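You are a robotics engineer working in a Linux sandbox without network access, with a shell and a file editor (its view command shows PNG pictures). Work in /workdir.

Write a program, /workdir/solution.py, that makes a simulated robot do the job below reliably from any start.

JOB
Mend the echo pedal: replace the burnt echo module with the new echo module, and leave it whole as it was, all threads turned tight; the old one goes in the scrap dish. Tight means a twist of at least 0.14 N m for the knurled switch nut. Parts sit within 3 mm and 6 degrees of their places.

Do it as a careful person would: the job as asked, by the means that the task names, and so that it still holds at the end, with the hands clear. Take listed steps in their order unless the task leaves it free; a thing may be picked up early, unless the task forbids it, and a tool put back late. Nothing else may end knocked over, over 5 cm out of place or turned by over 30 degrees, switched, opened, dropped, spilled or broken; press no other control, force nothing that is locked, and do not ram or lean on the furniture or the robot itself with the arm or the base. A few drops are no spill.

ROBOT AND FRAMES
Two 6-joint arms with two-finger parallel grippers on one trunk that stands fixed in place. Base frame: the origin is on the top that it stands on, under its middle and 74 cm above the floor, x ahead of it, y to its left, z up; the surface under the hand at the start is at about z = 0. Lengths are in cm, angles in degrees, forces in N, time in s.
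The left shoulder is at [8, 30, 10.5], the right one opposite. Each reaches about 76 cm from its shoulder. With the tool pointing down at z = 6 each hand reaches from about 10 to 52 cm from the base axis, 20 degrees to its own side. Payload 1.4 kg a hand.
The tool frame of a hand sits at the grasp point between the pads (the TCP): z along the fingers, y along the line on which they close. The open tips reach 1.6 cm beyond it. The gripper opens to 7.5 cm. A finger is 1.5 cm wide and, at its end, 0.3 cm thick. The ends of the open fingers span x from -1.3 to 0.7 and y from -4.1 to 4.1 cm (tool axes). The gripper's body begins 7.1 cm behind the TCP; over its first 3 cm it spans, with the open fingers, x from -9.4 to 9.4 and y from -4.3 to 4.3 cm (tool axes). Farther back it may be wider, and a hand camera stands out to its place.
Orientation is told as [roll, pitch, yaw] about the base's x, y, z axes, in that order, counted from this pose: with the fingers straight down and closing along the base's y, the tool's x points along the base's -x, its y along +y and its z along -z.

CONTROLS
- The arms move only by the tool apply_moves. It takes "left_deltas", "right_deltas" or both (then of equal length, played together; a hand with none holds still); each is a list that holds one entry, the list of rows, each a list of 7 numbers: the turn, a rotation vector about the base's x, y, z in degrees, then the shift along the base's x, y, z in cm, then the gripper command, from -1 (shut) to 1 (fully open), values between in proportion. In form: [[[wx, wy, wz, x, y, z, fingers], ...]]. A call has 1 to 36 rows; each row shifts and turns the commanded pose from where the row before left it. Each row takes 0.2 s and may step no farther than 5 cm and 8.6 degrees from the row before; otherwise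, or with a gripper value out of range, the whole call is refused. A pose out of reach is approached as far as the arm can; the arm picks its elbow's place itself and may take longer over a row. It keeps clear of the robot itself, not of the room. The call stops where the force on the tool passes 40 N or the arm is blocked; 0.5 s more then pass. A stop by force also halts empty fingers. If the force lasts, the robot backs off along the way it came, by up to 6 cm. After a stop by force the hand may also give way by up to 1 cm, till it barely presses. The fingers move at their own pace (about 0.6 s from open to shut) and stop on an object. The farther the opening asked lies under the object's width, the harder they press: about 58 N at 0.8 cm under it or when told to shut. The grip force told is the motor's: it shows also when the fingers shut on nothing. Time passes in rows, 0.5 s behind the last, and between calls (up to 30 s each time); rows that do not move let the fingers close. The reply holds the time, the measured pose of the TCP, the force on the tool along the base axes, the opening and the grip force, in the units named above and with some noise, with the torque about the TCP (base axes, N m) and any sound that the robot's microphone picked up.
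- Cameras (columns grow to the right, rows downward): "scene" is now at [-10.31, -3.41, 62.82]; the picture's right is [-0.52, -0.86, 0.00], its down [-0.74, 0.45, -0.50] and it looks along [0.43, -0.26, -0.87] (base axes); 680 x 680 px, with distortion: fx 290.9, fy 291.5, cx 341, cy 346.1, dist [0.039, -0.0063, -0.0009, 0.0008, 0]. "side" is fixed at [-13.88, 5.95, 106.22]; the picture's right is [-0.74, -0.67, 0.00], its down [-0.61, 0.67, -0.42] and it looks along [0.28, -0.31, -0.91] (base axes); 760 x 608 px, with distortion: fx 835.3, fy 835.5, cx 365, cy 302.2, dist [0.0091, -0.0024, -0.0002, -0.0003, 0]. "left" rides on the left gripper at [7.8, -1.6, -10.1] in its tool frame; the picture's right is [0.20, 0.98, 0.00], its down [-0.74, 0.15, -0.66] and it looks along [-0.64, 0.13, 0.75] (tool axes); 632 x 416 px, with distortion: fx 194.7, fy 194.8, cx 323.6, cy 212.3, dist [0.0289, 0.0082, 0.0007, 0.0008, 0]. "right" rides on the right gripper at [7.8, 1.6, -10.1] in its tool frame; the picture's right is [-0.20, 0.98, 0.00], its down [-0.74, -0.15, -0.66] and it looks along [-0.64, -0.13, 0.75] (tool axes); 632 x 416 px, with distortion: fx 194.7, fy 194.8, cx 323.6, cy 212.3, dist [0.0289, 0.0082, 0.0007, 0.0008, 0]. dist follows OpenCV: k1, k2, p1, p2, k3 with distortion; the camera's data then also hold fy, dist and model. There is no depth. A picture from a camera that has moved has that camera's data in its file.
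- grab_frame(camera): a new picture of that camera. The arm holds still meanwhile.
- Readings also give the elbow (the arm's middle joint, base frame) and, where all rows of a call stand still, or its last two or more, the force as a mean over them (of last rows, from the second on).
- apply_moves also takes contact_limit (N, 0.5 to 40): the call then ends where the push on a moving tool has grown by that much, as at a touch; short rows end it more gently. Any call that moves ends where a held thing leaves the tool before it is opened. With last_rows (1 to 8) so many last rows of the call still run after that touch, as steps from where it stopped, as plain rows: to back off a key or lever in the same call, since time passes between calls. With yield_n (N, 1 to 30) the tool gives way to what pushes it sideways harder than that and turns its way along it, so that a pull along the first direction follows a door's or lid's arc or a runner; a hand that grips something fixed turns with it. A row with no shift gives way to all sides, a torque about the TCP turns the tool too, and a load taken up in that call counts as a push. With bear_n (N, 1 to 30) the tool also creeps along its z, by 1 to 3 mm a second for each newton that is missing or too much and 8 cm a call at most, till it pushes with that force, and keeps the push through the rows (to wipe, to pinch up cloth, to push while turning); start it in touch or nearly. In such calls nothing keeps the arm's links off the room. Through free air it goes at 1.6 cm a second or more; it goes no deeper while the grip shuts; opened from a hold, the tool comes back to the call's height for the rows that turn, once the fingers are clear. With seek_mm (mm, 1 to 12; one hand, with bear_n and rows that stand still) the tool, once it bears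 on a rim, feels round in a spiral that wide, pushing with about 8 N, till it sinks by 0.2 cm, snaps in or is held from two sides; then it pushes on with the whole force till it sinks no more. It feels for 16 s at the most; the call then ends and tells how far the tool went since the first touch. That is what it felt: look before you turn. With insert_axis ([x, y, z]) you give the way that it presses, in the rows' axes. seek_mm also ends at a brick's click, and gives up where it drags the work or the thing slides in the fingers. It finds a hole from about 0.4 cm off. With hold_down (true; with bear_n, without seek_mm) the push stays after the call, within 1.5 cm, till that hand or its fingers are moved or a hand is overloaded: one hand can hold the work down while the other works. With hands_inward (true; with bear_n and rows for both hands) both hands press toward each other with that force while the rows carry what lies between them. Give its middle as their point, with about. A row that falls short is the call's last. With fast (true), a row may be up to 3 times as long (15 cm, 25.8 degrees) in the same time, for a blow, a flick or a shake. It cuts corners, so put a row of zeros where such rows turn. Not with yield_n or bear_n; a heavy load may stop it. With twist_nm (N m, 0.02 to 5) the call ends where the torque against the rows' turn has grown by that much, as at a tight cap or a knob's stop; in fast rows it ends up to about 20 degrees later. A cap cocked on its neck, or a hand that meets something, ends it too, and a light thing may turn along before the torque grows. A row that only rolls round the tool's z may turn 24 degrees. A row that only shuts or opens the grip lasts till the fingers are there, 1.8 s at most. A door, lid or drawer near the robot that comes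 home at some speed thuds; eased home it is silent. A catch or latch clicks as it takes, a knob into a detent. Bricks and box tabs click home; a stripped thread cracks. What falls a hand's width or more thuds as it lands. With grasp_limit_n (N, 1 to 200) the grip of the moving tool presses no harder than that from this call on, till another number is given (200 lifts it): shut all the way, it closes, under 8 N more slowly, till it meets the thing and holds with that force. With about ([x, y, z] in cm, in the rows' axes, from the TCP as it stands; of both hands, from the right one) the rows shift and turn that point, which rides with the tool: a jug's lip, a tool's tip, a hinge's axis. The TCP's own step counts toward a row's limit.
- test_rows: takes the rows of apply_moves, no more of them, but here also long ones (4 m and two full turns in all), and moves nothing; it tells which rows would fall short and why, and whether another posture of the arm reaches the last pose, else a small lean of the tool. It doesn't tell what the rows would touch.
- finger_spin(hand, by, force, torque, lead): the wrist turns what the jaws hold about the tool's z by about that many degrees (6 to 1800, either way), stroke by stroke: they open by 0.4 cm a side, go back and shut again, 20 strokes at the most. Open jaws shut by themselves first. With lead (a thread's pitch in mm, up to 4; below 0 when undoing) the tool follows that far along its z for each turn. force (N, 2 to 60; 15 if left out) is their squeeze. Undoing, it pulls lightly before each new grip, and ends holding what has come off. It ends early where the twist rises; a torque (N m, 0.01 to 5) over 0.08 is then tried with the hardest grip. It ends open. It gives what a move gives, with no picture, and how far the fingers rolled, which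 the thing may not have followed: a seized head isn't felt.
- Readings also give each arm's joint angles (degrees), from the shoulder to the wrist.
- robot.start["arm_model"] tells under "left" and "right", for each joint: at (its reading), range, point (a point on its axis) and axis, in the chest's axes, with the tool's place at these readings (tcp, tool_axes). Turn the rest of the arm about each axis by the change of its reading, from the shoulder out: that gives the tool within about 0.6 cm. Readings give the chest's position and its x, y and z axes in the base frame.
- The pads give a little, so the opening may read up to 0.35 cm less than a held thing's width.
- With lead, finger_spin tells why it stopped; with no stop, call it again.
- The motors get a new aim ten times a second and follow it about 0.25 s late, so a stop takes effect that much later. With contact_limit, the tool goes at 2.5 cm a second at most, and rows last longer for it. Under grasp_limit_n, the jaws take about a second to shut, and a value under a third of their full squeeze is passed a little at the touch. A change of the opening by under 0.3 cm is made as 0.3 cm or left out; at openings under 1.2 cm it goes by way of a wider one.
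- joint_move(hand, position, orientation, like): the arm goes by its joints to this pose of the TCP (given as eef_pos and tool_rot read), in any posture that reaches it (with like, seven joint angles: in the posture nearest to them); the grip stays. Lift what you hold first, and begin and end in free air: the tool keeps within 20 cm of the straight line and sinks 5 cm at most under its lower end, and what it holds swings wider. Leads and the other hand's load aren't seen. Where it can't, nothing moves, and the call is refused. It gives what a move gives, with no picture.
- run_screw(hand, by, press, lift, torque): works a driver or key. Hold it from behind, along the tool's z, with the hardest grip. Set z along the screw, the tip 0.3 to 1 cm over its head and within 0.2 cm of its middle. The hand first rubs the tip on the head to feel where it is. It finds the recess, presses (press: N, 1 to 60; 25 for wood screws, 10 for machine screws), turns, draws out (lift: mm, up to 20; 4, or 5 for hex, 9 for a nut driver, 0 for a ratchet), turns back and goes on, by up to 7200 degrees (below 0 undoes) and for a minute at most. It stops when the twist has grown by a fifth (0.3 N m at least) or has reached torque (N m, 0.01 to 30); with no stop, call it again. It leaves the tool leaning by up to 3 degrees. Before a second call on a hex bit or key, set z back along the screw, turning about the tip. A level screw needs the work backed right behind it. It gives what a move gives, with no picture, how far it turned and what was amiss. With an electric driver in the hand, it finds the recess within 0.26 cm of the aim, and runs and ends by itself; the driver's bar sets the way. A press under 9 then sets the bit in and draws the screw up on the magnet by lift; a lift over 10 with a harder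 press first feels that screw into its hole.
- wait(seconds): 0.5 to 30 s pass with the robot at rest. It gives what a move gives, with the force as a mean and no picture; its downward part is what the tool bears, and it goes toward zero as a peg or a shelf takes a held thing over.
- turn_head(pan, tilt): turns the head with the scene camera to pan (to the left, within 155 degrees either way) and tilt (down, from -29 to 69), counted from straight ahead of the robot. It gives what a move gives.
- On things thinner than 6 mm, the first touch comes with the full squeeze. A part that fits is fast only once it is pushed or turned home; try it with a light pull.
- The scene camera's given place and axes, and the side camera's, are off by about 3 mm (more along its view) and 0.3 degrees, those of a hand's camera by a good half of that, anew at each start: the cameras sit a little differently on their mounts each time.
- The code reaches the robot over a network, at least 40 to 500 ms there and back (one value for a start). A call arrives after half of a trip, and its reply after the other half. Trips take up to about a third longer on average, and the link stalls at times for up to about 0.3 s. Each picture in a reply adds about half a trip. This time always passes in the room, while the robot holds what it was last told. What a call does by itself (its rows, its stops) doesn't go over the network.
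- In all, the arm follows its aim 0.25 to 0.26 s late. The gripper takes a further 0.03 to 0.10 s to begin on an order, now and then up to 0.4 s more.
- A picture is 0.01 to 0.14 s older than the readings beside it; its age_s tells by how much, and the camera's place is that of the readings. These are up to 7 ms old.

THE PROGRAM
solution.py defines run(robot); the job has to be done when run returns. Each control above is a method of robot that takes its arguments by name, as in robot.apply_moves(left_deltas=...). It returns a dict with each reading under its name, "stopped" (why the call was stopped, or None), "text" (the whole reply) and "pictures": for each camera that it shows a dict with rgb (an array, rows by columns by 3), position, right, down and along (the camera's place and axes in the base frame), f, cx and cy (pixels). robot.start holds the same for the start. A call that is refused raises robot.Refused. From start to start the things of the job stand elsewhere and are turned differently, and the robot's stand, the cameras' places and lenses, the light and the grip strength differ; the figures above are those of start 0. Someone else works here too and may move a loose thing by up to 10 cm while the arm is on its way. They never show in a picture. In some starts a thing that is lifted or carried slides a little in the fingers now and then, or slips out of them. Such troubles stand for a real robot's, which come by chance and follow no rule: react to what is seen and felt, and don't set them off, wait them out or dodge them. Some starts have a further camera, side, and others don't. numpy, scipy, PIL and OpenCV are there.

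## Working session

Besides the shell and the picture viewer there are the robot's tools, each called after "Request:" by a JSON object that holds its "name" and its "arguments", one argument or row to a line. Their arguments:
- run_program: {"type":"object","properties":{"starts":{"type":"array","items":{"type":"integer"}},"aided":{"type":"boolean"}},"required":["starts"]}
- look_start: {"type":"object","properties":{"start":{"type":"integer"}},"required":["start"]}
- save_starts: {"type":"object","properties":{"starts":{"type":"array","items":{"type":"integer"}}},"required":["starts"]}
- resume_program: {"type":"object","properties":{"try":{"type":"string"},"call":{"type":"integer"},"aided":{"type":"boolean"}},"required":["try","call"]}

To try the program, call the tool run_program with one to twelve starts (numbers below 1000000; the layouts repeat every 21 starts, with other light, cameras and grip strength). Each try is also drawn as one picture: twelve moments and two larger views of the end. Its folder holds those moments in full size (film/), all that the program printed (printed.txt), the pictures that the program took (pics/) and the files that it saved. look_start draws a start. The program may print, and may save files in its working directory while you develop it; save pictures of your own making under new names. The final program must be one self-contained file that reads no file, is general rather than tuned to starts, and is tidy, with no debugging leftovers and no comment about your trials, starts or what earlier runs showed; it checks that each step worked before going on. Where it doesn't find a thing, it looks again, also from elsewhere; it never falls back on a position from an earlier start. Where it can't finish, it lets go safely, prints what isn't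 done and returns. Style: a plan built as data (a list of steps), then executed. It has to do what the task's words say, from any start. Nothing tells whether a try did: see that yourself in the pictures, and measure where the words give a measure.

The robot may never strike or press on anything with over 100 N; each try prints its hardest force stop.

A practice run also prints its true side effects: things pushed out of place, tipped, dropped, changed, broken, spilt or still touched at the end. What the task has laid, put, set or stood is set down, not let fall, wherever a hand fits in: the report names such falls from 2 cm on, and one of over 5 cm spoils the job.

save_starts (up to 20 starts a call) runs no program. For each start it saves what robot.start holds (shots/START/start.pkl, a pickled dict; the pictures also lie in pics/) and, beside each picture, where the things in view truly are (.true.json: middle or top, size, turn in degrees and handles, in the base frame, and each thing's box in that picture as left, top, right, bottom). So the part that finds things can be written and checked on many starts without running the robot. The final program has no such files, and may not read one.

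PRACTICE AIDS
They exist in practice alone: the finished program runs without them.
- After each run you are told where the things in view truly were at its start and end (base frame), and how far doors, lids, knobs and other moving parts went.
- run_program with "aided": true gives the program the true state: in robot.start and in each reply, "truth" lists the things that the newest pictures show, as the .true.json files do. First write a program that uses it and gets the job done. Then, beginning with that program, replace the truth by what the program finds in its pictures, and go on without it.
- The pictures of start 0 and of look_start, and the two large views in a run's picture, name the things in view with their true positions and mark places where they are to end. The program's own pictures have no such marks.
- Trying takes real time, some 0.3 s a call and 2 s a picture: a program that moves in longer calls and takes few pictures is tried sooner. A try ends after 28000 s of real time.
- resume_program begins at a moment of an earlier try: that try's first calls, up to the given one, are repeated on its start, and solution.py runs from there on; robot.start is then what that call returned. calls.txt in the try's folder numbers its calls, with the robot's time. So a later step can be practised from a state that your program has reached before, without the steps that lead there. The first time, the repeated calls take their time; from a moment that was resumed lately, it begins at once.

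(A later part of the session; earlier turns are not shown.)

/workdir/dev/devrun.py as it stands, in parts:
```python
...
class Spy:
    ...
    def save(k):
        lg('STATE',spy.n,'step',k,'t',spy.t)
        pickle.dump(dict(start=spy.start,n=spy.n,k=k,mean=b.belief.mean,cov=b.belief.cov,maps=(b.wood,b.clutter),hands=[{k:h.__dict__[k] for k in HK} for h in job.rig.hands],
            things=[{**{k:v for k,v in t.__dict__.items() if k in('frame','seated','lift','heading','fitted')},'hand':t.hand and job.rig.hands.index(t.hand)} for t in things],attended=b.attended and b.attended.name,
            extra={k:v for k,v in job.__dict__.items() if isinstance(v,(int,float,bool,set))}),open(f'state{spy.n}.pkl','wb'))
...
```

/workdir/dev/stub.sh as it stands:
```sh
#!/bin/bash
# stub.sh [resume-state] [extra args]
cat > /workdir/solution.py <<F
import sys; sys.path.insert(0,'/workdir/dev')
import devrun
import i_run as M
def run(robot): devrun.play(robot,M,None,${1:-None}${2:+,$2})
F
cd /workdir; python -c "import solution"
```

Request:
{"name": "run_program", "arguments": {
  "starts": [105,107,108,110,112,113,114,115,116,117],
  "aided": false
}}

```text
start 105: the program ran to its end; ended at 1389 s after 870 calls; force stops 0; side effects: none; picture: runs/045_start105/film.png
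truly, at the start (base frame, cm): echo pedal base middle [23.1, -24.9, 2.7], turned -75.0 degrees; echo pedal cover middle [23.1, -24.9, 2.2], turned -75.0 degrees; new echo module middle [13.5, -3.0, 1.3], turned -99.0 degrees; knurled switch nut middle [24.7, -31.0, 4.1], turned -75.0 degrees; pedal knob middle [21.5, -18.9, 4.6], turned -75.0 degrees; pedal knob middle [22.3, -22.0, 4.6], turned -75.0 degrees; pedal knob middle [23.1, -25.1, 4.6], turned -75.0 degrees; scrap dish top [14.4, -46.0, 0.4], turned -113.0 degrees; patch lead middle [34.7, 30.9, 0.7]; power plug middle [46.7, 28.8, 0.9], turned -90.0 degrees; power plug middle [46.7, 32.8, 0.9], turned -90.0 degrees; power plug middle [46.7, 25.6, 0.9], turned -90.0 degrees; patch lead middle [34.7, 23.7, 0.7]; power plug middle [46.7, 36.0, 0.9], turned -90.0 degrees; patch lead tray middle [31.2, 30.8, 0.5], turned -90.0 degrees; patch lead middle [34.7, 38.1, 0.7]
truly, at the end (base frame, cm): echo pedal base middle [22.4, -25.0, 2.7], turned -77.0 degrees; echo pedal cover middle [22.5, -24.9, 2.2], turned -77.0 degrees; new echo module middle [23.1, -28.0, 2.1], turned -76.0 degrees; knurled switch nut middle [23.8, -31.1, 4.1], turned 115.0 degrees; pedal knob middle [21.0, -19.0, 4.6], turned -77.0 degrees; pedal knob middle [21.7, -22.1, 4.6], turned -78.0 degrees; pedal knob middle [22.4, -25.2, 4.6], turned -76.0 degrees; burnt echo module middle [14.2, -46.2, 1.3], turned -65.0 degrees; scrap dish top [14.3, -46.0, 0.4], turned -113.0 degrees; patch plug middle [24.8, 40.0, 1.1], turned -90.0 degrees; scrap dish middle [14.3, -46.0, 0.7], turned -113.0 degrees; patch plug middle [24.8, 36.0, 1.1], turned -90.0 degrees; patch plug middle [24.8, 32.8, 1.1], turned -90.0 degrees; patch lead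 middle [34.7, 38.1, 0.7]; patch plug middle [24.8, 28.8, 1.1], turned -90.0 degrees; patch lead tray middle [31.2, 30.8, 0.5], turned -90.0 degrees
pull_off: the left hand was stopped in row 11 (left hand): the arm was blocked (hand on something outside); the commanded pose is now the measured one
pull_off: the left hand did not get to its goal
plug_in: the knob 2 is not where it was
The pedal is mended and the burnt module is in the scrap dish.

start 107: the program ran to its end; ended at 1626 s after 975 calls; force stops 0; side effects: none; picture: runs/045_start107/film.png
truly, at the start (base frame, cm): echo pedal base middle [19.8, 11.9, 2.7], turned -31.0 degrees; echo pedal cover middle [19.8, 11.9, 2.2], turned -31.0 degrees; new echo module middle [18.6, 34.6, 1.3], turned -90.0 degrees; knurled switch nut middle [25.2, 8.7, 4.1], turned -31.0 degrees; pedal knob middle [14.4, 15.1, 4.6], turned -31.0 degrees; pedal knob middle [17.2, 13.4, 4.6], turned -31.0 degrees; pedal knob middle [19.9, 11.8, 4.6], turned -31.0 degrees; scrap dish top [14.9, -11.0, 0.4], turned -68.0 degrees; blue tour t-shirt middle [34.1, -43.7, 4.6], its own corners (two of the hem, then the upper outer ends) [[38.4, -33.8, 0.2], [36.5, -37.0, 0.2], [30.2, -34.0, 3.1], [31.5, -34.1, 0.4]], the middle of its top edge [32.0, -49.5, 7.9], 12% lying open; spares dish middle [19.0, 34.6, 0.7], turned -90.0 degrees; echo pedal leaflet middle [41.2, 4.0, 13.3], turned -95.0 degrees; patch plug middle [24.8, 56.6, 1.1], turned -90.0 degrees; masking tape roll middle [68.0, -28.0, 1.0], turned -90.0 degrees; patch lead middle [34.7, 58.7, 0.7]; scrap dish middle [14.9, -11.0, 0.7], turned -68.0 degrees; patch plug middle [24.8, 60.6, 1.1], turned -90.0 degrees
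truly, at the end (base frame, cm): echo pedal base middle [20.3, 12.1, 2.7], turned -32.0 degrees; echo pedal cover middle [20.4, 12.2, 2.1], turned -32.0 degrees; new echo module middle [22.9, 10.5, 2.1], turned -32.0 degrees; knurled switch nut middle [25.7, 8.8, 4.1], turned 95.0 degrees; pedal knob middle [15.0, 15.4, 4.6], turned -30.0 degrees; pedal knob middle [17.8, 13.7, 4.6], turned -31.0 degrees; pedal knob middle [20.5, 12.0, 4.6], turned -33.0 degrees; burnt echo module middle [14.8, -11.3, 1.3], turned -47.0 degrees; scrap dish top [14.9, -11.0, 0.4], turned -68.0 degrees; blue tour t-shirt middle [34.1, -43.7, 4.6], its own corners (two of the hem, then the upper outer ends) [[38.4, -33.8, 0.2], [36.5, -37.0, 0.2], [30.2, -34.0, 3.1], [31.5, -34.1, 0.4]], the middle of its top edge [32.0, -49.5, 7.9], 12% lying open; spares dish middle [19.0, 34.6, 0.7], turned -90.0 degrees; patch plug middle [24.8, 60.6, 1.1], turned -90.0 degrees; patch plug middle [24.8, 63.8, 1.1], turned -90.0 degrees; patch lead middle [34.7, 58.7, 0.7]; patch plug middle [24.8, 67.8, 1.1], turned -90.0 degrees; patch lead tray middle [31.2, 65.8, 0.5], turned -90.0 degrees
plug_in: the knob 1 does not go onto its seat
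plug_in: the knob 1 does not go onto its seat
The pedal is mended and the burnt module is in the scrap dish.

start 108: the program ran to its end; ended at 1447 s after 889 calls; force stops 0; side effects: none; picture: runs/045_start108/film.png
truly, at the start (base frame, cm): echo pedal base middle [23.1, -16.6, 2.7], turned -70.0 degrees; echo pedal cover middle [23.1, -16.6, 2.2], turned -70.0 degrees; new echo module middle [18.5, 0.1, 1.3], turned -96.0 degrees; knurled switch nut middle [25.2, -22.6, 4.1], turned -70.0 degrees; pedal knob middle [21.0, -10.8, 4.6], turned -70.0 degrees; pedal knob middle [22.1, -13.8, 4.6], turned -70.0 degrees; pedal knob middle [23.2, -16.8, 4.6], turned -70.0 degrees; scrap dish top [14.4, -45.7, 0.4], turned -74.0 degrees; patch lead middle [34.7, 30.9, 0.7]; power plug middle [46.7, 28.8, 0.9], turned -90.0 degrees; echo pedal leaflet middle [43.5, -28.9, 13.3], turned -80.0 degrees; power plug middle [46.7, 32.8, 0.9], turned -90.0 degrees; power plug middle [46.7, 25.6, 0.9], turned -90.0 degrees; patch lead middle [34.7, 23.7, 0.7]; power plug middle [46.7, 36.0, 0.9], turned -90.0 degrees; patch lead tray middle [31.2, 30.8, 0.5], turned -90.0 degrees
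truly, at the end (base frame, cm): echo pedal base middle [23.8, -17.0, 2.7], turned -69.0 degrees; echo pedal cover middle [23.8, -16.9, 2.1], turned -69.0 degrees; new echo module middle [24.9, -19.9, 2.1], turned -70.0 degrees; knurled switch nut middle [26.1, -22.9, 4.1], turned -107.0 degrees; pedal knob middle [21.6, -11.2, 4.6], turned -71.0 degrees; pedal knob middle [22.7, -14.2, 4.6], turned -69.0 degrees; pedal knob middle [23.9, -17.2, 4.6], turned -69.0 degrees; burnt echo module middle [14.6, -46.0, 1.3], turned 37.0 degrees; scrap dish top [14.4, -45.9, 0.4], turned -74.0 degrees; scrap dish middle [14.4, -45.9, 0.7], turned -74.0 degrees; patch plug middle [24.8, 40.0, 1.1], turned -90.0 degrees; patch plug middle [24.8, 36.0, 1.1], turned -90.0 degrees; patch plug middle [24.8, 32.8, 1.1], turned -90.0 degrees; patch lead middle [34.7, 38.1, 0.7]; patch plug middle [24.8, 28.8, 1.1], turned -90.0 degrees; patch lead tray middle [31.2, 30.8, 0.5], turned -90.0 degrees
plug_in: the knob 2 is not where it was
The pedal is mended and the burnt module is in the scrap dish.

start 110: the program ran to its end; ended at 1325 s after 899 calls; force stops 1, the hardest at 40 N; side effects: none; picture: runs/045_start110/film.png
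truly, at the start (base frame, cm): echo pedal base middle [23.9, -15.9, 2.7], turned -112.0 degrees; echo pedal cover middle [23.9, -15.9, 2.2], turned -112.0 degrees; new echo module middle [18.5, 0.7, 1.3], turned -97.0 degrees; knurled switch nut middle [21.5, -21.7, 4.1], turned -112.0 degrees; pedal knob middle [26.3, -10.2, 4.6], turned -112.0 degrees; pedal knob middle [25.0, -13.1, 4.6], turned -112.0 degrees; pedal knob middle [23.8, -16.1, 4.6], turned -112.0 degrees; scrap dish top [16.4, -45.5, 0.4], turned -83.0 degrees; patch lead middle [34.7, 30.9, 0.7]; power plug middle [46.7, 28.8, 0.9], turned -90.0 degrees; power plug middle [46.7, 32.8, 0.9], turned -90.0 degrees; patch lead middle [34.7, 23.7, 0.7]; power plug middle [46.7, 25.6, 0.9], turned -90.0 degrees; patch lead tray middle [31.2, 30.8, 0.5], turned -90.0 degrees; echo pedal leaflet middle [43.8, -23.8, 13.3], turned -94.0 degrees; power plug middle [46.7, 36.0, 0.9], turned -90.0 degrees
truly, at the end (base frame, cm): echo pedal base middle [23.6, -16.0, 2.7], turned -112.0 degrees; echo pedal cover middle [23.6, -16.1, 2.1], turned -112.0 degrees; new echo module middle [22.4, -18.9, 2.1], turned -112.0 degrees; knurled switch nut middle [21.2, -21.8, 4.1], turned -147.0 degrees; pedal knob middle [25.9, -10.2, 4.6], turned -114.0 degrees; pedal knob middle [24.7, -13.2, 4.6], turned -112.0 degrees; pedal knob middle [23.5, -16.2, 4.6], turned -113.0 degrees; burnt echo module middle [16.2, -45.7, 1.3], turned 49.0 degrees; scrap dish top [16.4, -45.5, 0.4], turned -83.0 degrees; scrap dish middle [16.4, -45.5, 0.7], turned -83.0 degrees; patch plug middle [24.8, 40.0, 1.1], turned -90.0 degrees; patch plug middle [24.8, 36.0, 1.1], turned -90.0 degrees; patch plug middle [24.8, 32.8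, 1.1], turned -90.0 degrees; patch plug middle [24.8, 28.8, 1.1], turned -90.0 degrees; patch lead middle [34.7, 38.1, 0.7]; patch lead tray middle [31.2, 30.8, 0.5], turned -90.0 degrees
pull_off: the left hand was stopped in row 5 (left hand): the force on the tool passed its limit at 40 N (the readings are from after the stop); the commanded pose is now the measured one
The pedal is mended and the burnt module is in the scrap dish.

start 112: the program ran to its end; ended at 1252 s after 892 calls; force stops 0; side effects: none; picture: runs/045_start112/film.png
truly, at the start (base frame, cm): echo pedal base middle [13.7, 13.1, 2.7], turned -94.0 degrees; echo pedal cover middle [13.7, 13.1, 2.2], turned -94.0 degrees; new echo module middle [16.1, 40.4, 1.3], turned -79.0 degrees; knurled switch nut middle [13.3, 6.8, 4.1], turned -94.0 degrees; pedal knob middle [14.2, 19.3, 4.6], turned -94.0 degrees; pedal knob middle [13.9, 16.1, 4.6], turned -94.0 degrees; pedal knob middle [13.7, 12.9, 4.6], turned -94.0 degrees; scrap dish top [14.1, -8.7, 0.4], turned -74.0 degrees; blue tour t-shirt middle [34.1, -38.7, 4.6], its own corners (two of the hem, then the upper outer ends) [[38.4, -28.8, 0.2], [36.5, -32.0, 0.2], [30.2, -29.0, 3.1], [31.5, -29.1, 0.4]], the middle of its top edge [32.0, -44.5, 7.9], 12% lying open; spares dish middle [16.5, 40.4, 0.7], turned -79.0 degrees; echo pedal leaflet middle [42.6, 8.9, 13.3], turned -98.0 degrees; masking tape roll middle [68.0, -23.0, 1.0], turned -90.0 degrees; copper wire spool middle [69.5, -44.0, 2.5], turned -70.0 degrees; patch plug middle [24.8, 61.6, 1.1], turned -90.0 degrees; scrap dish middle [14.1, -8.7, 0.7], turned -74.0 degrees; patch lead middle [34.7, 63.7, 0.7]
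truly, at the end (base frame, cm): echo pedal base middle [13.7, 12.7, 2.7], turned -94.0 degrees; echo pedal cover middle [13.6, 12.7, 2.2], turned -94.0 degrees; new echo module middle [13.5, 9.6, 2.1], turned -94.0 degrees; knurled switch nut middle [13.2, 6.4, 4.1], turned 51.0 degrees; pedal knob middle [14.1, 18.9, 4.6], turned -96.0 degrees; pedal knob middle [13.9, 15.7, 4.6], turned -93.0 degrees; pedal knob middle [13.7, 12.5, 4.6], turned -94.0 degrees; burnt echo module middle [14.1, -9.0, 1.3], turned 87.0 degrees; scrap dish top [14.1, -8.7, 0.4], turned -74.0 degrees; spares dish middle [16.5, 40.4, 0.7], turned -79.0 degrees; blue tour t-shirt middle [34.1, -38.7, 4.6], its own corners (two of the hem, then the upper outer ends) [[38.4, -28.8, 0.2], [36.5, -32.0, 0.2], [30.2, -29.0, 3.1], [31.5, -29.1, 0.4]], the middle of its top edge [32.0, -44.6, 7.8], 12% lying open; patch plug middle [24.8, 61.6, 1.1], turned -90.0 degrees; patch plug middle [24.8, 65.6, 1.1], turned -90.0 degrees; patch plug middle [24.8, 68.8, 1.1], turned -90.0 degrees; patch lead middle [34.7, 63.7, 0.7]; patch lead tray middle [31.2, 70.8, 0.5], turned -90.0 degrees
The pedal is mended and the burnt module is in the scrap dish.

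start 113: the program ran to its end; ended at 1715 s after 979 calls; force stops 0; side effects: none; picture: runs/045_start113/film.png
truly, at the start (base frame, cm): echo pedal base middle [24.3, -7.7, 2.7], turned -77.0 degrees; echo pedal cover middle [24.3, -7.6, 2.2], turned -77.0 degrees; new echo module middle [14.2, 10.8, 1.3], turned -95.0 degrees; knurled switch nut middle [25.8, -13.8, 4.1], turned -77.0 degrees; pedal knob middle [22.9, -1.6, 4.6], turned -77.0 degrees; pedal knob middle [23.6, -4.7, 4.6], turned -77.0 degrees; pedal knob middle [24.4, -7.8, 4.6], turned -77.0 degrees; scrap dish top [22.5, -40.2, 0.4], turned -106.0 degrees; patch lead middle [34.7, 33.7, 0.7]; power plug middle [46.7, 31.6, 0.9], turned -90.0 degrees; power plug middle [46.7, 35.6, 0.9], turned -90.0 degrees; power plug middle [46.7, 38.8, 0.9], turned -90.0 degrees; patch lead middle [34.7, 40.9, 0.7]; patch plug middle [24.8, 31.6, 1.1], turned -90.0 degrees; patch lead tray middle [31.2, 40.8, 0.5], turned -90.0 degrees; power plug middle [46.7, 42.8, 0.9], turned -90.0 degrees
truly, at the end (base frame, cm): echo pedal base middle [24.8, -7.7, 2.7], turned -74.0 degrees; echo pedal cover middle [24.8, -7.7, 2.1], turned -74.0 degrees; new echo module middle [25.7, -10.7, 2.1], turned -73.0 degrees; knurled switch nut middle [26.6, -13.8, 4.1], turned -84.0 degrees; pedal knob middle [23.1, -1.8, 4.6], turned -71.0 degrees; pedal knob middle [24.0, -4.9, 4.6], turned -73.0 degrees; pedal knob middle [24.9, -7.9, 4.6], turned -76.0 degrees; burnt echo module middle [22.3, -40.4, 1.3], turned 116.0 degrees; scrap dish top [22.5, -40.2, 0.4], turned -106.0 degrees; patch plug middle [24.8, 42.8, 1.1], turned -90.0 degrees; patch plug middle [24.8, 46.0, 1.1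], turned -90.0 degrees; patch plug middle [24.8, 38.8, 1.1], turned -90.0 degrees; patch plug middle [24.8, 50.0, 1.1], turned -90.0 degrees; scrap dish middle [22.5, -40.2, 0.7], turned -106.0 degrees; patch plug middle [24.8, 35.6, 1.1], turned -90.0 degrees; patch lead tray middle [31.2, 40.8, 0.5], turned -90.0 degrees
fit: the nut is not where it was
plug_in: the knob 2 does not stand right on its seat
The pedal is mended and the burnt module is in the scrap dish.

start 114: the program ran to its end; ended at 1486 s after 937 calls; force stops 0; side effects: none; picture: runs/045_start114/film.png
truly, at the start (base frame, cm): echo pedal base middle [16.4, 13.5, 2.7], turned -88.0 degrees; echo pedal cover middle [16.4, 13.5, 2.2], turned -88.0 degrees; new echo module middle [20.8, 35.0, 1.3], turned -82.0 degrees; knurled switch nut middle [16.6, 7.2, 4.1], turned -88.0 degrees; pedal knob middle [16.2, 19.7, 4.6], turned -88.0 degrees; pedal knob middle [16.3, 16.5, 4.6], turned -88.0 degrees; pedal knob middle [16.4, 13.3, 4.6], turned -88.0 degrees; scrap dish top [20.9, -13.1, 0.4], turned -93.0 degrees; echo pedal leaflet middle [43.0, 23.1, 13.3], turned -97.0 degrees; spares dish middle [21.2, 35.1, 0.7], turned -82.0 degrees; blue tour t-shirt middle [34.1, -43.7, 4.6], its own corners (two of the hem, then the upper outer ends) [[38.4, -33.8, 0.2], [36.5, -37.0, 0.2], [30.2, -34.0, 3.1], [31.5, -34.1, 0.4]], the middle of its top edge [32.0, -49.5, 7.9], 12% lying open; scrap dish middle [20.9, -13.1, 0.7], turned -93.0 degrees; patch plug middle [24.8, 56.6, 1.1], turned -90.0 degrees; masking tape roll middle [68.0, -28.0, 1.0], turned -90.0 degrees; patch lead middle [34.7, 58.7, 0.7]; patch plug middle [24.8, 60.6, 1.1], turned -90.0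 degrees
truly, at the end (base frame, cm): echo pedal base middle [15.7, 13.2, 2.7], turned -93.0 degrees; echo pedal cover middle [15.8, 13.1, 2.2], turned -93.0 degrees; new echo module middle [15.6, 10.1, 2.1], turned -92.0 degrees; knurled switch nut middle [15.4, 6.9, 4.1], turned -52.0 degrees; pedal knob middle [16.0, 19.4, 4.6], turned -91.0 degrees; pedal knob middle [15.9, 16.2, 4.6], turned -92.0 degrees; pedal knob middle [15.7, 13.0, 4.6], turned -94.0 degrees; burnt echo module middle [21.0, -13.2, 1.3], turned -72.0 degrees; scrap dish top [20.9, -13.1, 0.4], turned -93.0 degrees; spares dish middle [21.2, 35.1, 0.7], turned -82.0 degrees; blue tour t-shirt middle [34.1, -43.6, 4.6], its own corners (two of the hem, then the upper outer ends) [[38.4, -33.8, 0.2], [36.5, -37.0, 0.2], [30.2, -34.0, 3.1], [31.5, -34.1, 0.4]], the middle of its top edge [32.0, -49.5, 7.9], 12% lying open; patch plug middle [24.8, 60.6, 1.1], turned -90.0 degrees; patch plug middle [24.8, 63.8, 1.1], turned -90.0 degrees; patch lead middle [34.7, 58.7, 0.7]; patch plug middle [24.8, 67.8, 1.1], turned -90.0 degrees; patch lead tray middle [31.2, 65.8, 0.5], turned -90.0 degrees
The pedal is mended and the burnt module is in the scrap dish.

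start 115: the program ran to its end; ended at 1550 s after 918 calls; force stops 0; side effects: none; picture: runs/045_start115/film.png
truly, at the start (base frame, cm): echo pedal base middle [15.5, -16.6, 2.7], turned -88.0 degrees; echo pedal cover middle [15.5, -16.6, 2.2], turned -88.0 degrees; new echo module middle [17.4, 0.7, 1.3], turned -102.0 degrees; knurled switch nut middle [15.7, -22.9, 4.1], turned -88.0 degrees; pedal knob middle [15.2, -10.4, 4.6], turned -88.0 degrees; pedal knob middle [15.3, -13.6, 4.6], turned -88.0 degrees; pedal knob middle [15.5, -16.8, 4.6], turned -88.0 degrees; scrap dish top [13.6, -46.8, 0.4], turned -104.0 degrees; patch lead middle [34.7, 30.9, 0.7]; power plug middle [46.7, 28.8, 0.9], turned -90.0 degrees; power plug middle [46.7, 32.8, 0.9], turned -90.0 degrees; patch lead middle [34.7, 23.7, 0.7]; power plug middle [46.7, 25.6, 0.9], turned -90.0 degrees; patch lead tray middle [31.2, 30.8, 0.5], turned -90.0 degrees; power plug middle [46.7, 36.0, 0.9], turned -90.0 degrees; patch lead middle [34.7, 38.1, 0.7]
truly, at the end (base frame, cm): echo pedal base middle [15.5, -16.3, 2.7], turned -88.0 degrees; echo pedal cover middle [15.5, -16.3, 2.2], turned -88.0 degrees; new echo module middle [15.6, -19.4, 2.1], turned -87.0 degrees; knurled switch nut middle [15.7, -22.6, 4.7], turned -20.0 degrees; pedal knob middle [25.7, -10.4, 0.8], turned -70.0 degrees; pedal knob middle [7.7, -11.8, 0.8], turned -74.0 degrees; pedal knob middle [20.1, -31.5, 0.8], turned -94.0 degrees; burnt echo module middle [13.7, -46.9, 1.3], turned 46.0 degrees; scrap dish top [13.6, -46.8, 0.4], turned -104.0 degrees; scrap dish middle [13.6, -46.8, 0.7], turned -104.0 degrees; patch plug middle [24.8, 40.0, 1.1], turned -90.0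 degrees; patch plug middle [24.8, 36.0, 1.1], turned -90.0 degrees; patch plug middle [24.8, 32.8, 1.1], turned -90.0 degrees; patch plug middle [24.8, 28.8, 1.1], turned -90.0 degrees; patch lead middle [34.7, 38.1, 0.7]; patch lead tray middle [31.2, 30.8, 0.5], turned -90.0 degrees
discard: the burnt module is not in sight
discard: no hand can take the burnt module
discard: no hand can take the burnt module
discard: no hand can take the burnt module
pull_off: the burnt module is not in sight
discard: the burnt module is not where it was
fit: the cover does not stand right on its seat
fit: the cover sits fast
fit: the nut does not stand right on its seat
screw_on: no way to bring both hands to the pedal
screw_on: no way to bring both hands to the pedal
screw_on: no way to bring both hands to the pedal
screw_on: no way to bring both hands to the pedal
screw_on: no way to bring both hands to the pedal
screw_on: no way to bring both hands to the pedal
screw_on: no way to bring both hands to the pedal
Not done: screw the nut tight; put knob 1 on; put knob 2 on; put knob 3 on; take the hands clear

start 116: the program ran to its end; ended at 2113 s after 1169 calls; force stops 1, the hardest at 40 N; side effects: none; picture: runs/045_start116/film.png
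truly, at the start (base frame, cm): echo pedal base middle [17.2, 10.7, 2.7], turned -65.0 degrees; echo pedal cover middle [17.2, 10.7, 2.2], turned -65.0 degrees; new echo module middle [21.2, 40.5, 1.3], turned -95.0 degrees; knurled switch nut middle [19.9, 5.0, 4.1], turned -65.0 degrees; pedal knob middle [14.5, 16.3, 4.6], turned -65.0 degrees; pedal knob middle [15.9, 13.4, 4.6], turned -65.0 degrees; pedal knob middle [17.3, 10.5, 4.6], turned -65.0 degrees; scrap dish top [14.0, -5.5, 0.4], turned -99.0 degrees; echo pedal leaflet middle [43.2, 26.9, 13.3], turned -85.0 degrees; blue tour t-shirt middle [34.1, -38.7, 4.6], its own corners (two of the hem, then the upper outer ends) [[38.4, -28.8, 0.2], [36.5, -32.0, 0.2], [30.2, -29.0, 3.1], [31.5, -29.1, 0.4]], the middle of its top edge [32.0, -44.5, 7.9], 12% lying open; spares dish middle [21.6, 40.5, 0.7], turned -95.0 degrees; masking tape roll middle [68.0, -23.0, 1.0], turned -90.0 degrees; patch plug middle [24.8, 61.6, 1.1], turned -90.0 degrees; copper wire spool middle [69.5, -44.0, 2.5], turned -70.0 degrees; patch lead middle [34.7, 63.7, 0.7]; scrap dish middle [14.0, -5.5, 0.7], turned -99.0 degrees
truly, at the end (base frame, cm): echo pedal base middle [17.3, 10.5, 2.7], turned -67.0 degrees; echo pedal cover middle [17.3, 10.6, 2.2], turned -67.0 degrees; new echo module middle [18.6, 7.7, 2.1], turned -67.0 degrees; knurled switch nut middle [19.9, 4.8, 4.1], turned -12.0 degrees; pedal knob middle [14.9, 16.2, 4.6], turned -68.0 degrees; pedal knob middle [16.2, 13.3, 4.6], turned -66.0 degrees; pedal knob middle [17.4, 10.4, 4.6], turned -66.0 degrees; burnt echo module middle [14.3, -5.4, 1.3], turned -78.0 degrees; scrap dish top [14.0, -5.5, 0.4], turned -99.0 degrees; spares dish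 middle [21.6, 40.5, 0.7], turned -95.0 degrees; blue tour t-shirt middle [34.1, -38.8, 4.5], its own corners (two of the hem, then the upper outer ends) [[38.4, -28.8, 0.2], [36.5, -32.0, 0.2], [30.2, -29.0, 3.1], [31.5, -29.1, 0.4]], the middle of its top edge [31.8, -45.3, 7.1], 13% lying open; patch lead middle [34.7, 63.7, 0.7]; echo pedal leaflet middle [43.2, 26.9, 13.3], turned -85.0 degrees; patch lead tray middle [31.2, 70.8, 0.5], turned -90.0 degrees; power plug middle [46.7, 61.6, 0.9], turned -90.0 degrees; power plug middle [46.7, 65.6, 0.9], turned -90.0 degrees
screw_on: the fingers did not get hold of the nut
screw_on: the right hand was stopped in row 1 (left hand): the force on the tool passed its limit at 40 N (the readings are from after the stop); the commanded pose is now the measured one
plug_in: the knob 2 does not stand right on its seat
The pedal is mended and the burnt module is in the scrap dish.

start 117: the program ran to its end; ended at 1716 s after 912 calls; force stops 1, the hardest at 40 N; side effects: none; picture: runs/045_start117/film.png
truly, at the start (base frame, cm): echo pedal base middle [20.5, -10.8, 2.7], turned -134.0 degrees; echo pedal cover middle [20.5, -10.8, 2.2], turned -134.0 degrees; new echo module middle [14.9, 17.4, 1.3], turned -86.0 degrees; knurled switch nut middle [16.1, -15.3, 4.1], turned -134.0 degrees; pedal knob middle [24.8, -6.4, 4.6], turned -134.0 degrees; pedal knob middle [22.6, -8.7, 4.6], turned -134.0 degrees; pedal knob middle [20.4, -11.0, 4.6], turned -134.0 degrees; scrap dish top [22.1, -31.2, 0.4], turned -105.0 degrees; scrap dish middle [22.1, -31.2, 0.7], turned -105.0 degrees; power plug middle [46.7, 41.6, 0.9], turned -90.0 degrees; patch lead middle [34.7, 43.7, 0.7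]; power plug middle [46.7, 45.6, 0.9], turned -90.0 degrees; patch plug middle [24.8, 41.6, 1.1], turned -90.0 degrees; power plug middle [46.7, 48.8, 0.9], turned -90.0 degrees; patch plug middle [24.8, 45.6, 1.1], turned -90.0 degrees; patch lead middle [34.7, 50.9, 0.7]
truly, at the end (base frame, cm): echo pedal base middle [20.1, -11.1, 2.7], turned -139.0 degrees; echo pedal cover middle [20.0, -11.1, 2.1], turned -139.0 degrees; new echo module middle [17.7, -13.1, 2.1], turned -140.0 degrees; knurled switch nut middle [15.3, -15.2, 4.1], turned -135.0 degrees; pedal knob middle [24.8, -7.0, 4.6], turned -143.0 degrees; pedal knob middle [22.4, -9.1, 4.6], turned -142.0 degrees; pedal knob middle [19.9, -11.2, 4.6], turned -140.0 degrees; burnt echo module middle [22.2, -31.4, 1.3], turned 166.0 degrees; scrap dish top [22.2, -31.2, 0.4], turned -105.0 degrees; patch plug middle [24.8, 45.6, 1.1], turned -90.0 degrees; patch plug middle [24.8, 41.6, 1.1], turned -90.0 degrees; patch plug middle [24.8, 48.8, 1.1], turned -90.0 degrees; patch plug middle [24.8, 52.8, 1.1], turned -90.0 degrees; patch plug middle [24.8, 56.0, 1.1], turned -90.0 degrees; patch lead tray middle [31.2, 50.8, 0.5], turned -90.0 degrees; scrap dish middle [22.2, -31.2, 0.7], turned -105.0 degrees
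pull_off: the right hand was stopped in row 7 (left hand): the force on the tool passed its limit at 40 N (the readings are from after the stop); the commanded pose is now the measured one
The pedal is mended and the burnt module is in the scrap dish.
```

View /workdir/runs/045_start115/film.png

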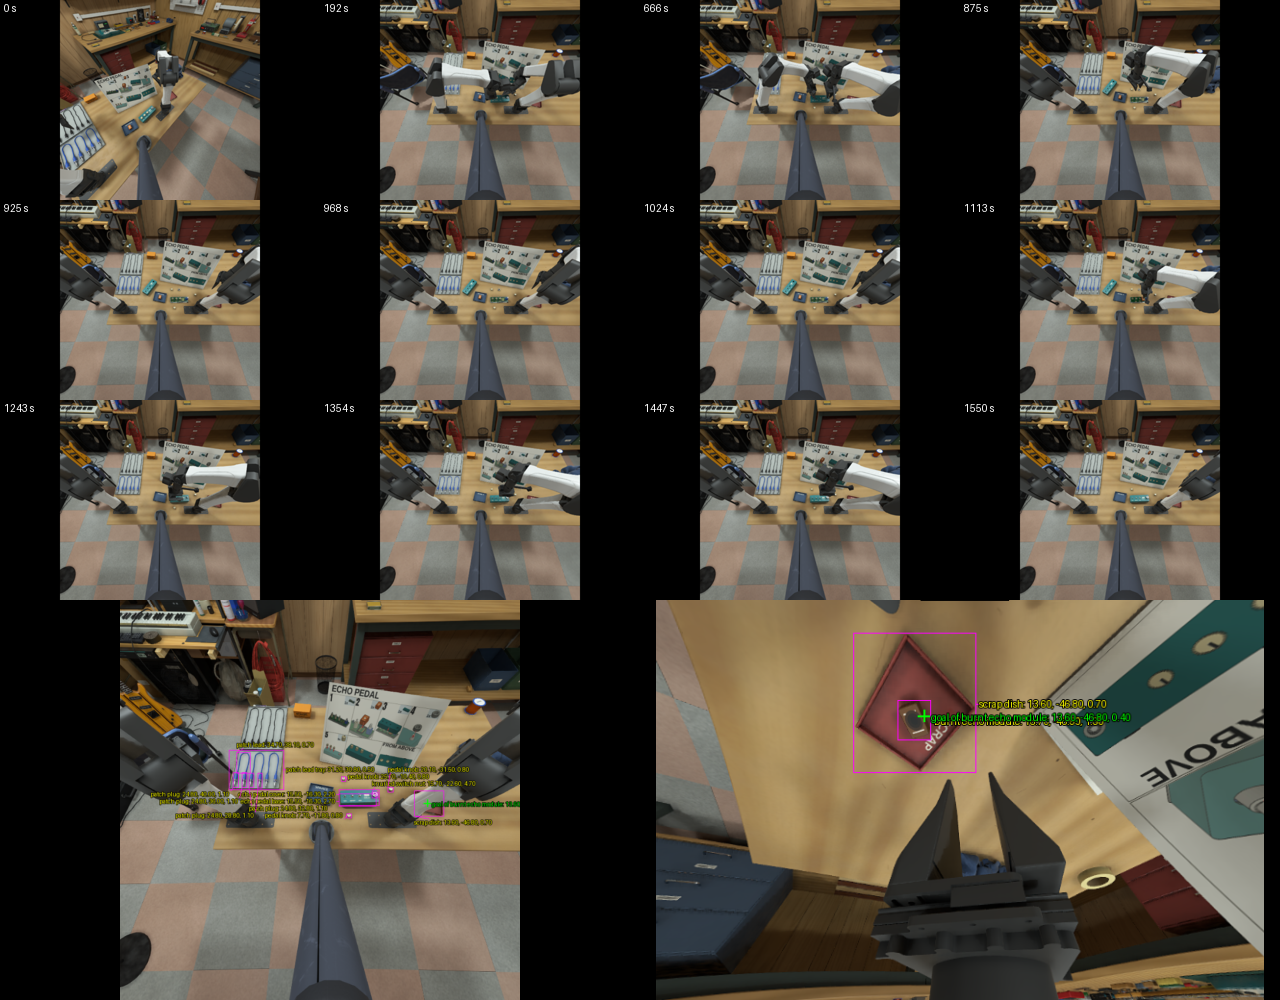

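```bash
cd /workdir; cp solution.py tmp/solution_045.py; cp -r src tmp/src_045; ls runs/045_start115; ls runs/045_start115/pics | grep png | wc -l; ls runs/045_start115/pics | grep "scene.png" | tr '\n' ' '; tail -5 runs/045_start115/calls.txt; cat runs/045_start115/pics/000_right.json | head -c 400
```

```text
calls.txt
film
film.png
pics
printed.txt
solution.py
261
000_scene.png 002_scene.png 010_scene.png 011_scene.png 015_scene.png 020_scene.png 032_scene.png 033_scene.png 047_scene.png 048_scene.png 106_scene.png 153_scene.png 203_scene.png 525_scene.png 563_scene.png 606_scene.png 611_scene.png 615_scene.png 619_scene.png 623_scene.png 628_scene.png 634_scene.png 636_scene.png 638_scene.png 644_scene.png 646_scene.png 648_scene.png 652_scene.png 656_scene.png 660_scene.png 664_scene.png 666_scene.png 668_scene.png 673_scene.png 675_scene.png 677_scene.png 681_scene.png 685_scene.png 689_scene.png 693_scene.png 698_scene.png 704_scene.png 706_scene.png 708_scene.png 714_scene.png 718_scene.png 722_scene.png 726_scene.png 731_scene.png 741_scene.png 743_scene.png 745_scene.png 801_scene.png 854_scene.png 878_scene.png 879_scene.png 916_scene.png 954_scene.png 956_scene.png 958_scene.png 960_scene.png 962_scene.png 964_scene.png 966_scene.png 914 1508.8 s grab_frame
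915 1539.6 s apply_moves
916 1539.8 s grab_frame
917 1548.1 s apply_moves
918 1549.5 s apply_moves
{"position": [16.06, -44.77, 22.65], "right": [0.2081, 0.9782, 0.0001], "down": [0.7508, -0.1598, 0.6409], "along": [0.627, -0.1333, -0.7676], "f": 194.7, "cx": 323.6, "cy": 212.3, "fy": 194.8, "dist": [0.0289, 0.0082, 0.0007, 0.0008, 0], "model": "radial", "age_s": 0.071}
```

```bash
cd /workdir; ls runs/045_start115/pics | grep png | awk -F_ '$1>563 && $1<745' | sed 's/.png//' | tr '\n' ' '; python - <<'EOF'
from PIL import Image
import glob
fs=[f for f in sorted(glob.glob('runs/045_start115/pics/*_right.png')) if 585<int(f.split('/')[-1][:3])<632][:9]
print(fs)
W=Image.new('RGB',(474*3,312*3))
for k,f in enumerate(fs): W.paste(Image.open(f).convert('RGB').resize((474,312)),(474*(k%3),312*(k//3)))
W.save('tmp/v.png')
EOF
```

```text
566_left 569_left 577_right 580_right 584_right 595_right 597_right 604_right 605_right 606_scene 607_side 610_left 611_scene 614_right 615_scene 618_left 619_scene 622_right 623_scene 627_left 628_scene 633_right 634_scene 636_scene 637_right 638_scene 639_side 643_left 644_scene 646_scene 647_left 648_scene 649_side 651_left 652_scene 655_right 656_scene 659_left 660_scene 663_right 664_scene 666_scene 667_right 668_scene 669_side 672_left 673_scene 675_scene 676_left 677_scene 678_side 680_left 681_scene 684_right 685_scene 688_left 689_scene 692_right 693_scene 697_left 698_scene 703_right 704_scene 706_scene 707_right 708_scene 709_side 713_left 714_scene 717_right 718_scene 721_left 722_scene 725_right 726_scene 730_left 731_scene 736_right 739_right 741_scene 742_right 743_scene 744_side ['runs/045_start115/pics/595_right.png', 'runs/045_start115/pics/597_right.png', 'runs/045_start115/pics/604_right.png', 'runs/045_start115/pics/605_right.png',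 'runs/045_start115/pics/614_right.png', 'runs/045_start115/pics/622_right.png']
```

View /workdir/tmp/v.png

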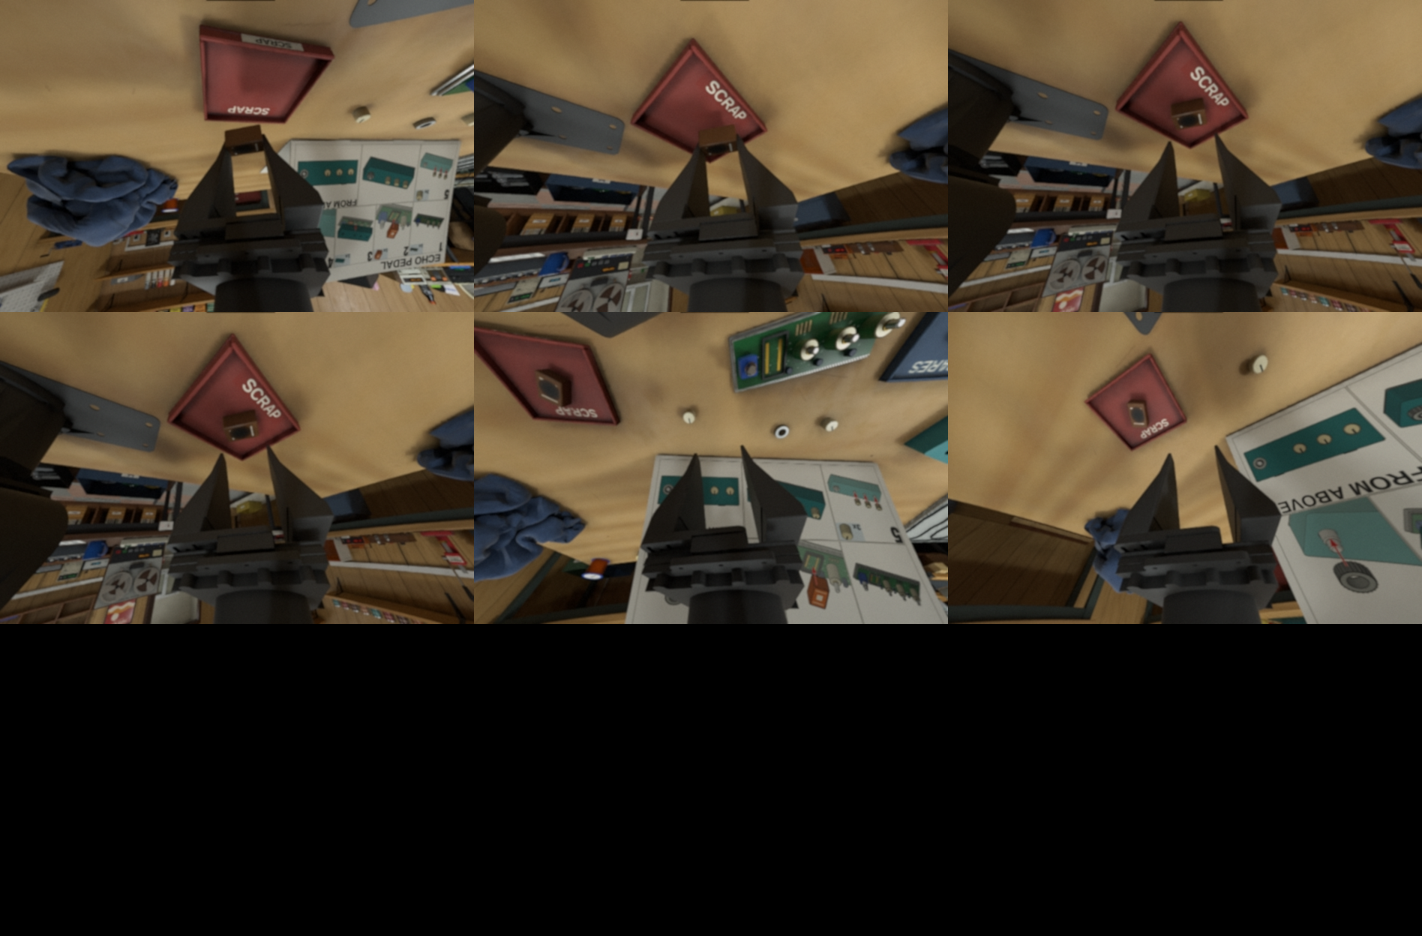

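```bash
cd /workdir; dev/stub.sh; cat solution.py | tail -1
```

```text
def run(robot): devrun.play(robot,M,None,None)
```

Request:
{"name": "run_program", "arguments": {
  "starts": [115,107,116,105],
  "aided": true
}}

```text
start 115: the program ran to its end; ended at 1780 s after 1108 calls; force stops 1, the hardest at 41 N; side effects: none; picture: runs/046_start115/film.png
truly, at the start (base frame, cm): echo pedal base middle [15.5, -16.6, 2.7], turned -88.0 degrees; echo pedal cover middle [15.5, -16.6, 2.2], turned -88.0 degrees; new echo module middle [17.4, 0.7, 1.3], turned -102.0 degrees; knurled switch nut middle [15.7, -22.9, 4.1], turned -88.0 degrees; pedal knob middle [15.2, -10.4, 4.6], turned -88.0 degrees; pedal knob middle [15.3, -13.6, 4.6], turned -88.0 degrees; pedal knob middle [15.5, -16.8, 4.6], turned -88.0 degrees; scrap dish top [13.6, -46.8, 0.4], turned -104.0 degrees; patch lead middle [34.7, 30.9, 0.7]; power plug middle [46.7, 28.8, 0.9], turned -90.0 degrees; power plug middle [46.7, 32.8, 0.9], turned -90.0 degrees; patch lead middle [34.7, 23.7, 0.7]; power plug middle [46.7, 25.6, 0.9], turned -90.0 degrees; patch lead tray middle [31.2, 30.8, 0.5], turned -90.0 degrees; power plug middle [46.7, 36.0, 0.9], turned -90.0 degrees; patch lead middle [34.7, 38.1, 0.7]
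truly, at the end (base frame, cm): echo pedal base middle [14.5, -16.7, 2.7], turned -94.0 degrees; echo pedal cover middle [14.5, -16.6, 2.2], turned -94.0 degrees; new echo module middle [14.3, -19.8, 2.1], turned -93.0 degrees; knurled switch nut middle [14.1, -23.0, 4.2], turned -37.0 degrees; pedal knob middle [24.9, -9.8, 0.8], turned -67.0 degrees; pedal knob middle [29.5, -2.4, 0.8], turned -57.0 degrees; pedal knob middle [20.0, -31.8, 0.8], turned -117.0 degrees; burnt echo module middle [12.8, -47.6, 1.3], turned 119.0 degrees; scrap dish top [13.6, -46.8, 0.4], turned -104.0 degrees; spares dish middle [17.8, 0.6, 0.7], turned -102.0 degrees; echo pedal leaflet middle [40.4, -21.9, 13.3], turned -104.0 degrees; scrap dish middle [13.6, -46.8, 0.7], turned -104.0 degrees; patch plug middle [24.8, 21.6, 1.1], turned -90.0 degrees; patch plug middle [24.8, 25.6, 1.1], turned -90.0 degrees; patch lead middle [34.7, 23.7, 0.7]; patch plug middle [24.8, 28.8, 1.1], turned -90.0 degrees
pull_off: the left hand was stopped in row 9 (left hand): the force on the tool passed its limit at 41 N (the readings are from after the stop); the commanded pose is now the measured one
fit: the cover does not stand right on its seat
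fit: the nut is not where it was
screw_on: the right hand did not get to its goal
screw_on: no way to bring both hands to the pedal
screw_on: no way to bring both hands to the pedal
screw_on: no way to bring both hands to the pedal
screw_on: no way to bring both hands to the pedal
screw_on: no way to bring both hands to the pedal
screw_on: no way to bring both hands to the pedal
GAVE UP 11 ('screw the nut tight', [('fit', 'nut', 1.1), ('screw_on', 'nut')])

start 107: the program ran to its end; ended at 1655 s after 953 calls; force stops 0; side effects: none; picture: runs/046_start107/film.png
truly, at the start (base frame, cm): echo pedal base middle [19.8, 11.9, 2.7], turned -31.0 degrees; echo pedal cover middle [19.8, 11.9, 2.2], turned -31.0 degrees; new echo module middle [18.6, 34.6, 1.3], turned -90.0 degrees; knurled switch nut middle [25.2, 8.7, 4.1], turned -31.0 degrees; pedal knob middle [14.4, 15.1, 4.6], turned -31.0 degrees; pedal knob middle [17.2, 13.4, 4.6], turned -31.0 degrees; pedal knob middle [19.9, 11.8, 4.6], turned -31.0 degrees; scrap dish top [14.9, -11.0, 0.4], turned -68.0 degrees; blue tour t-shirt middle [34.1, -43.7, 4.6], its own corners (two of the hem, then the upper outer ends) [[38.4, -33.8, 0.2], [36.5, -37.0, 0.2], [30.2, -34.0, 3.1], [31.5, -34.1, 0.4]], the middle of its top edge [32.0, -49.5, 7.9], 12% lying open; spares dish middle [19.0, 34.6, 0.7], turned -90.0 degrees; echo pedal leaflet middle [41.2, 4.0, 13.3], turned -95.0 degrees; patch plug middle [24.8, 56.6, 1.1], turned -90.0 degrees; masking tape roll middle [68.0, -28.0, 1.0], turned -90.0 degrees; patch lead middle [34.7, 58.7, 0.7]; scrap dish middle [14.9, -11.0, 0.7], turned -68.0 degrees; patch plug middle [24.8, 60.6, 1.1], turned -90.0 degrees
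truly, at the end (base frame, cm): echo pedal base middle [20.0, 12.0, 2.7], turned -34.0 degrees; echo pedal cover middle [20.0, 11.9, 2.2], turned -34.0 degrees; new echo module middle [22.5, 10.2, 2.1], turned -34.0 degrees; knurled switch nut middle [25.2, 8.4, 4.1], turned 106.0 degrees; pedal knob middle [14.8, 15.4, 4.6], turned -33.0 degrees; pedal knob middle [17.5, 13.6, 4.6], turned -33.0 degrees; pedal knob middle [20.1, 11.8, 4.6], turned -33.0 degrees; burnt echo module middle [14.8, -11.0, 1.3], turned 7.0 degrees; scrap dish top [14.9, -11.0, 0.4], turned -68.0 degrees; spares dish middle [19.0, 34.6, 0.7], turned -90.0 degrees; blue tour t-shirt middle [34.1, -43.7, 4.6], its own corners (two of the hem, then the upper outer ends) [[38.4, -33.8, 0.2], [36.5, -37.0, 0.2], [30.2, -34.0, 3.1], [31.5, -34.1, 0.4]], the middle of its top edge [32.0, -49.5, 7.9], 12% lying open; patch plug middle [24.8, 60.6, 1.1], turned -90.0 degrees; patch plug middle [24.8, 63.8, 1.1], turned -90.0 degrees; patch lead middle [34.7, 58.7, 0.7]; patch plug middle [24.8, 67.8, 1.1], turned -90.0 degrees; patch lead tray middle [31.2, 65.8, 0.5], turned -90.0 degrees
plug_in: the knob 1 does not stand right on its seat
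done 1654.4

start 116: the program ran to its end; ended at 2033 s after 1083 calls; force stops 1, the hardest at 40 N; side effects: none; picture: runs/046_start116/film.png
truly, at the start (base frame, cm): echo pedal base middle [17.2, 10.7, 2.7], turned -65.0 degrees; echo pedal cover middle [17.2, 10.7, 2.2], turned -65.0 degrees; new echo module middle [21.2, 40.5, 1.3], turned -95.0 degrees; knurled switch nut middle [19.9, 5.0, 4.1], turned -65.0 degrees; pedal knob middle [14.5, 16.3, 4.6], turned -65.0 degrees; pedal knob middle [15.9, 13.4, 4.6], turned -65.0 degrees; pedal knob middle [17.3, 10.5, 4.6], turned -65.0 degrees; scrap dish top [14.0, -5.5, 0.4], turned -99.0 degrees; echo pedal leaflet middle [43.2, 26.9, 13.3], turned -85.0 degrees; blue tour t-shirt middle [34.1, -38.7, 4.6], its own corners (two of the hem, then the upper outer ends) [[38.4, -28.8, 0.2], [36.5, -32.0, 0.2], [30.2, -29.0, 3.1], [31.5, -29.1, 0.4]], the middle of its top edge [32.0, -44.5, 7.9], 12% lying open; spares dish middle [21.6, 40.5, 0.7], turned -95.0 degrees; masking tape roll middle [68.0, -23.0, 1.0], turned -90.0 degrees; patch plug middle [24.8, 61.6, 1.1], turned -90.0 degrees; copper wire spool middle [69.5, -44.0, 2.5], turned -70.0 degrees; patch lead middle [34.7, 63.7, 0.7]; scrap dish middle [14.0, -5.5, 0.7], turned -99.0 degrees
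truly, at the end (base frame, cm): echo pedal base middle [20.0, 12.2, 2.7], turned -39.0 degrees; echo pedal cover middle [20.0, 12.2, 2.1], turned -39.0 degrees; new echo module middle [22.4, 10.3, 2.1], turned -39.0 degrees; knurled switch nut middle [24.9, 8.3, 4.1], turned -70.0 degrees; pedal knob middle [15.1, 16.1, 4.6], turned -37.0 degrees; pedal knob middle [17.6, 14.1, 4.6], turned -42.0 degrees; pedal knob middle [20.1, 12.1, 4.6], turned -37.0 degrees; burnt echo module middle [13.9, -5.8, 1.3], turned -26.0 degrees; scrap dish top [14.0, -5.5, 0.4], turned -99.0 degrees; spares dish middle [21.6, 40.5, 0.7], turned -95.0 degrees; blue tour t-shirt middle [34.1, -38.8, 4.4], its own corners (two of the hem, then the upper outer ends) [[38.4, -28.8, 0.2], [36.5, -32.0, 0.2], [30.1, -29.0, 3.1], [31.6, -29.1, 0.4]], the middle of its top edge [31.8, -45.6, 6.7], 13% lying open; patch lead middle [34.7, 63.7, 0.7]; echo pedal leaflet middle [43.2, 26.9, 13.3], turned -85.0 degrees; patch lead tray middle [31.2, 70.8, 0.5], turned -90.0 degrees; power plug middle [46.7, 61.6, 0.9], turned -90.0 degrees; power plug middle [46.7, 65.6, 0.9], turned -90.0 degrees
unscrew: the right hand was stopped in row 11 (right hand): the held thing left the tool; the commanded pose is now the measured one
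unscrew: the left hand was stopped in row 11 (left hand): the held thing left the tool; the commanded pose is now the measured one
unscrew: the right hand was stopped in row 7 (left hand): the force on the tool passed its limit at 40 N (the readings are from after the stop); the commanded pose is now the measured one
plug_in: the knob 1 is not where it was
done 2032.1

start 105: the program ran to its end; ended at 1492 s after 977 calls; force stops 0; side effects: none; picture: runs/046_start105/film.png
truly, at the start (base frame, cm): echo pedal base middle [23.1, -24.9, 2.7], turned -75.0 degrees; echo pedal cover middle [23.1, -24.9, 2.2], turned -75.0 degrees; new echo module middle [13.5, -3.0, 1.3], turned -99.0 degrees; knurled switch nut middle [24.7, -31.0, 4.1], turned -75.0 degrees; pedal knob middle [21.5, -18.9, 4.6], turned -75.0 degrees; pedal knob middle [22.3, -22.0, 4.6], turned -75.0 degrees; pedal knob middle [23.1, -25.1, 4.6], turned -75.0 degrees; scrap dish top [14.4, -46.0, 0.4], turned -113.0 degrees; patch lead middle [34.7, 30.9, 0.7]; power plug middle [46.7, 28.8, 0.9], turned -90.0 degrees; power plug middle [46.7, 32.8, 0.9], turned -90.0 degrees; power plug middle [46.7, 25.6, 0.9], turned -90.0 degrees; patch lead middle [34.7, 23.7, 0.7]; power plug middle [46.7, 36.0, 0.9], turned -90.0 degrees; patch lead tray middle [31.2, 30.8, 0.5], turned -90.0 degrees; patch lead middle [34.7, 38.1, 0.7]
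truly, at the end (base frame, cm): echo pedal base middle [23.0, -24.7, 2.7], turned -70.0 degrees; echo pedal cover middle [23.1, -24.7, 2.1], turned -70.0 degrees; new echo module middle [24.1, -27.6, 2.1], turned -70.0 degrees; knurled switch nut middle [25.2, -30.7, 4.1], turned -41.0 degrees; pedal knob middle [21.0, -18.9, 4.6], turned -71.0 degrees; pedal knob middle [22.0, -21.9, 4.6], turned -71.0 degrees; pedal knob middle [23.1, -24.9, 4.6], turned -69.0 degrees; burnt echo module middle [14.2, -46.1, 1.3], turned 32.0 degrees; scrap dish top [14.4, -46.0, 0.4], turned -113.0 degrees; patch plug middle [24.8, 40.0, 1.1], turned -90.0 degrees; scrap dish middle [14.4, -46.0, 0.7], turned -113.0 degrees; patch plug middle [24.8, 36.0, 1.1], turned -90.0 degrees; patch plug middle [24.8, 32.8, 1.1], turned -90.0 degrees; patch lead middle [34.7, 38.1, 0.7]; patch plug middle [24.8, 28.8, 1.1], turned -90.0 degrees; patch lead tray middle [31.2, 30.8, 0.5], turned -90.0 degrees
pull_off: the knob 3 does not come off
pull_off: the left hand was stopped in row 11 (left hand): the arm was blocked (hand on something outside); the commanded pose is now the measured one
done 1491.7
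```

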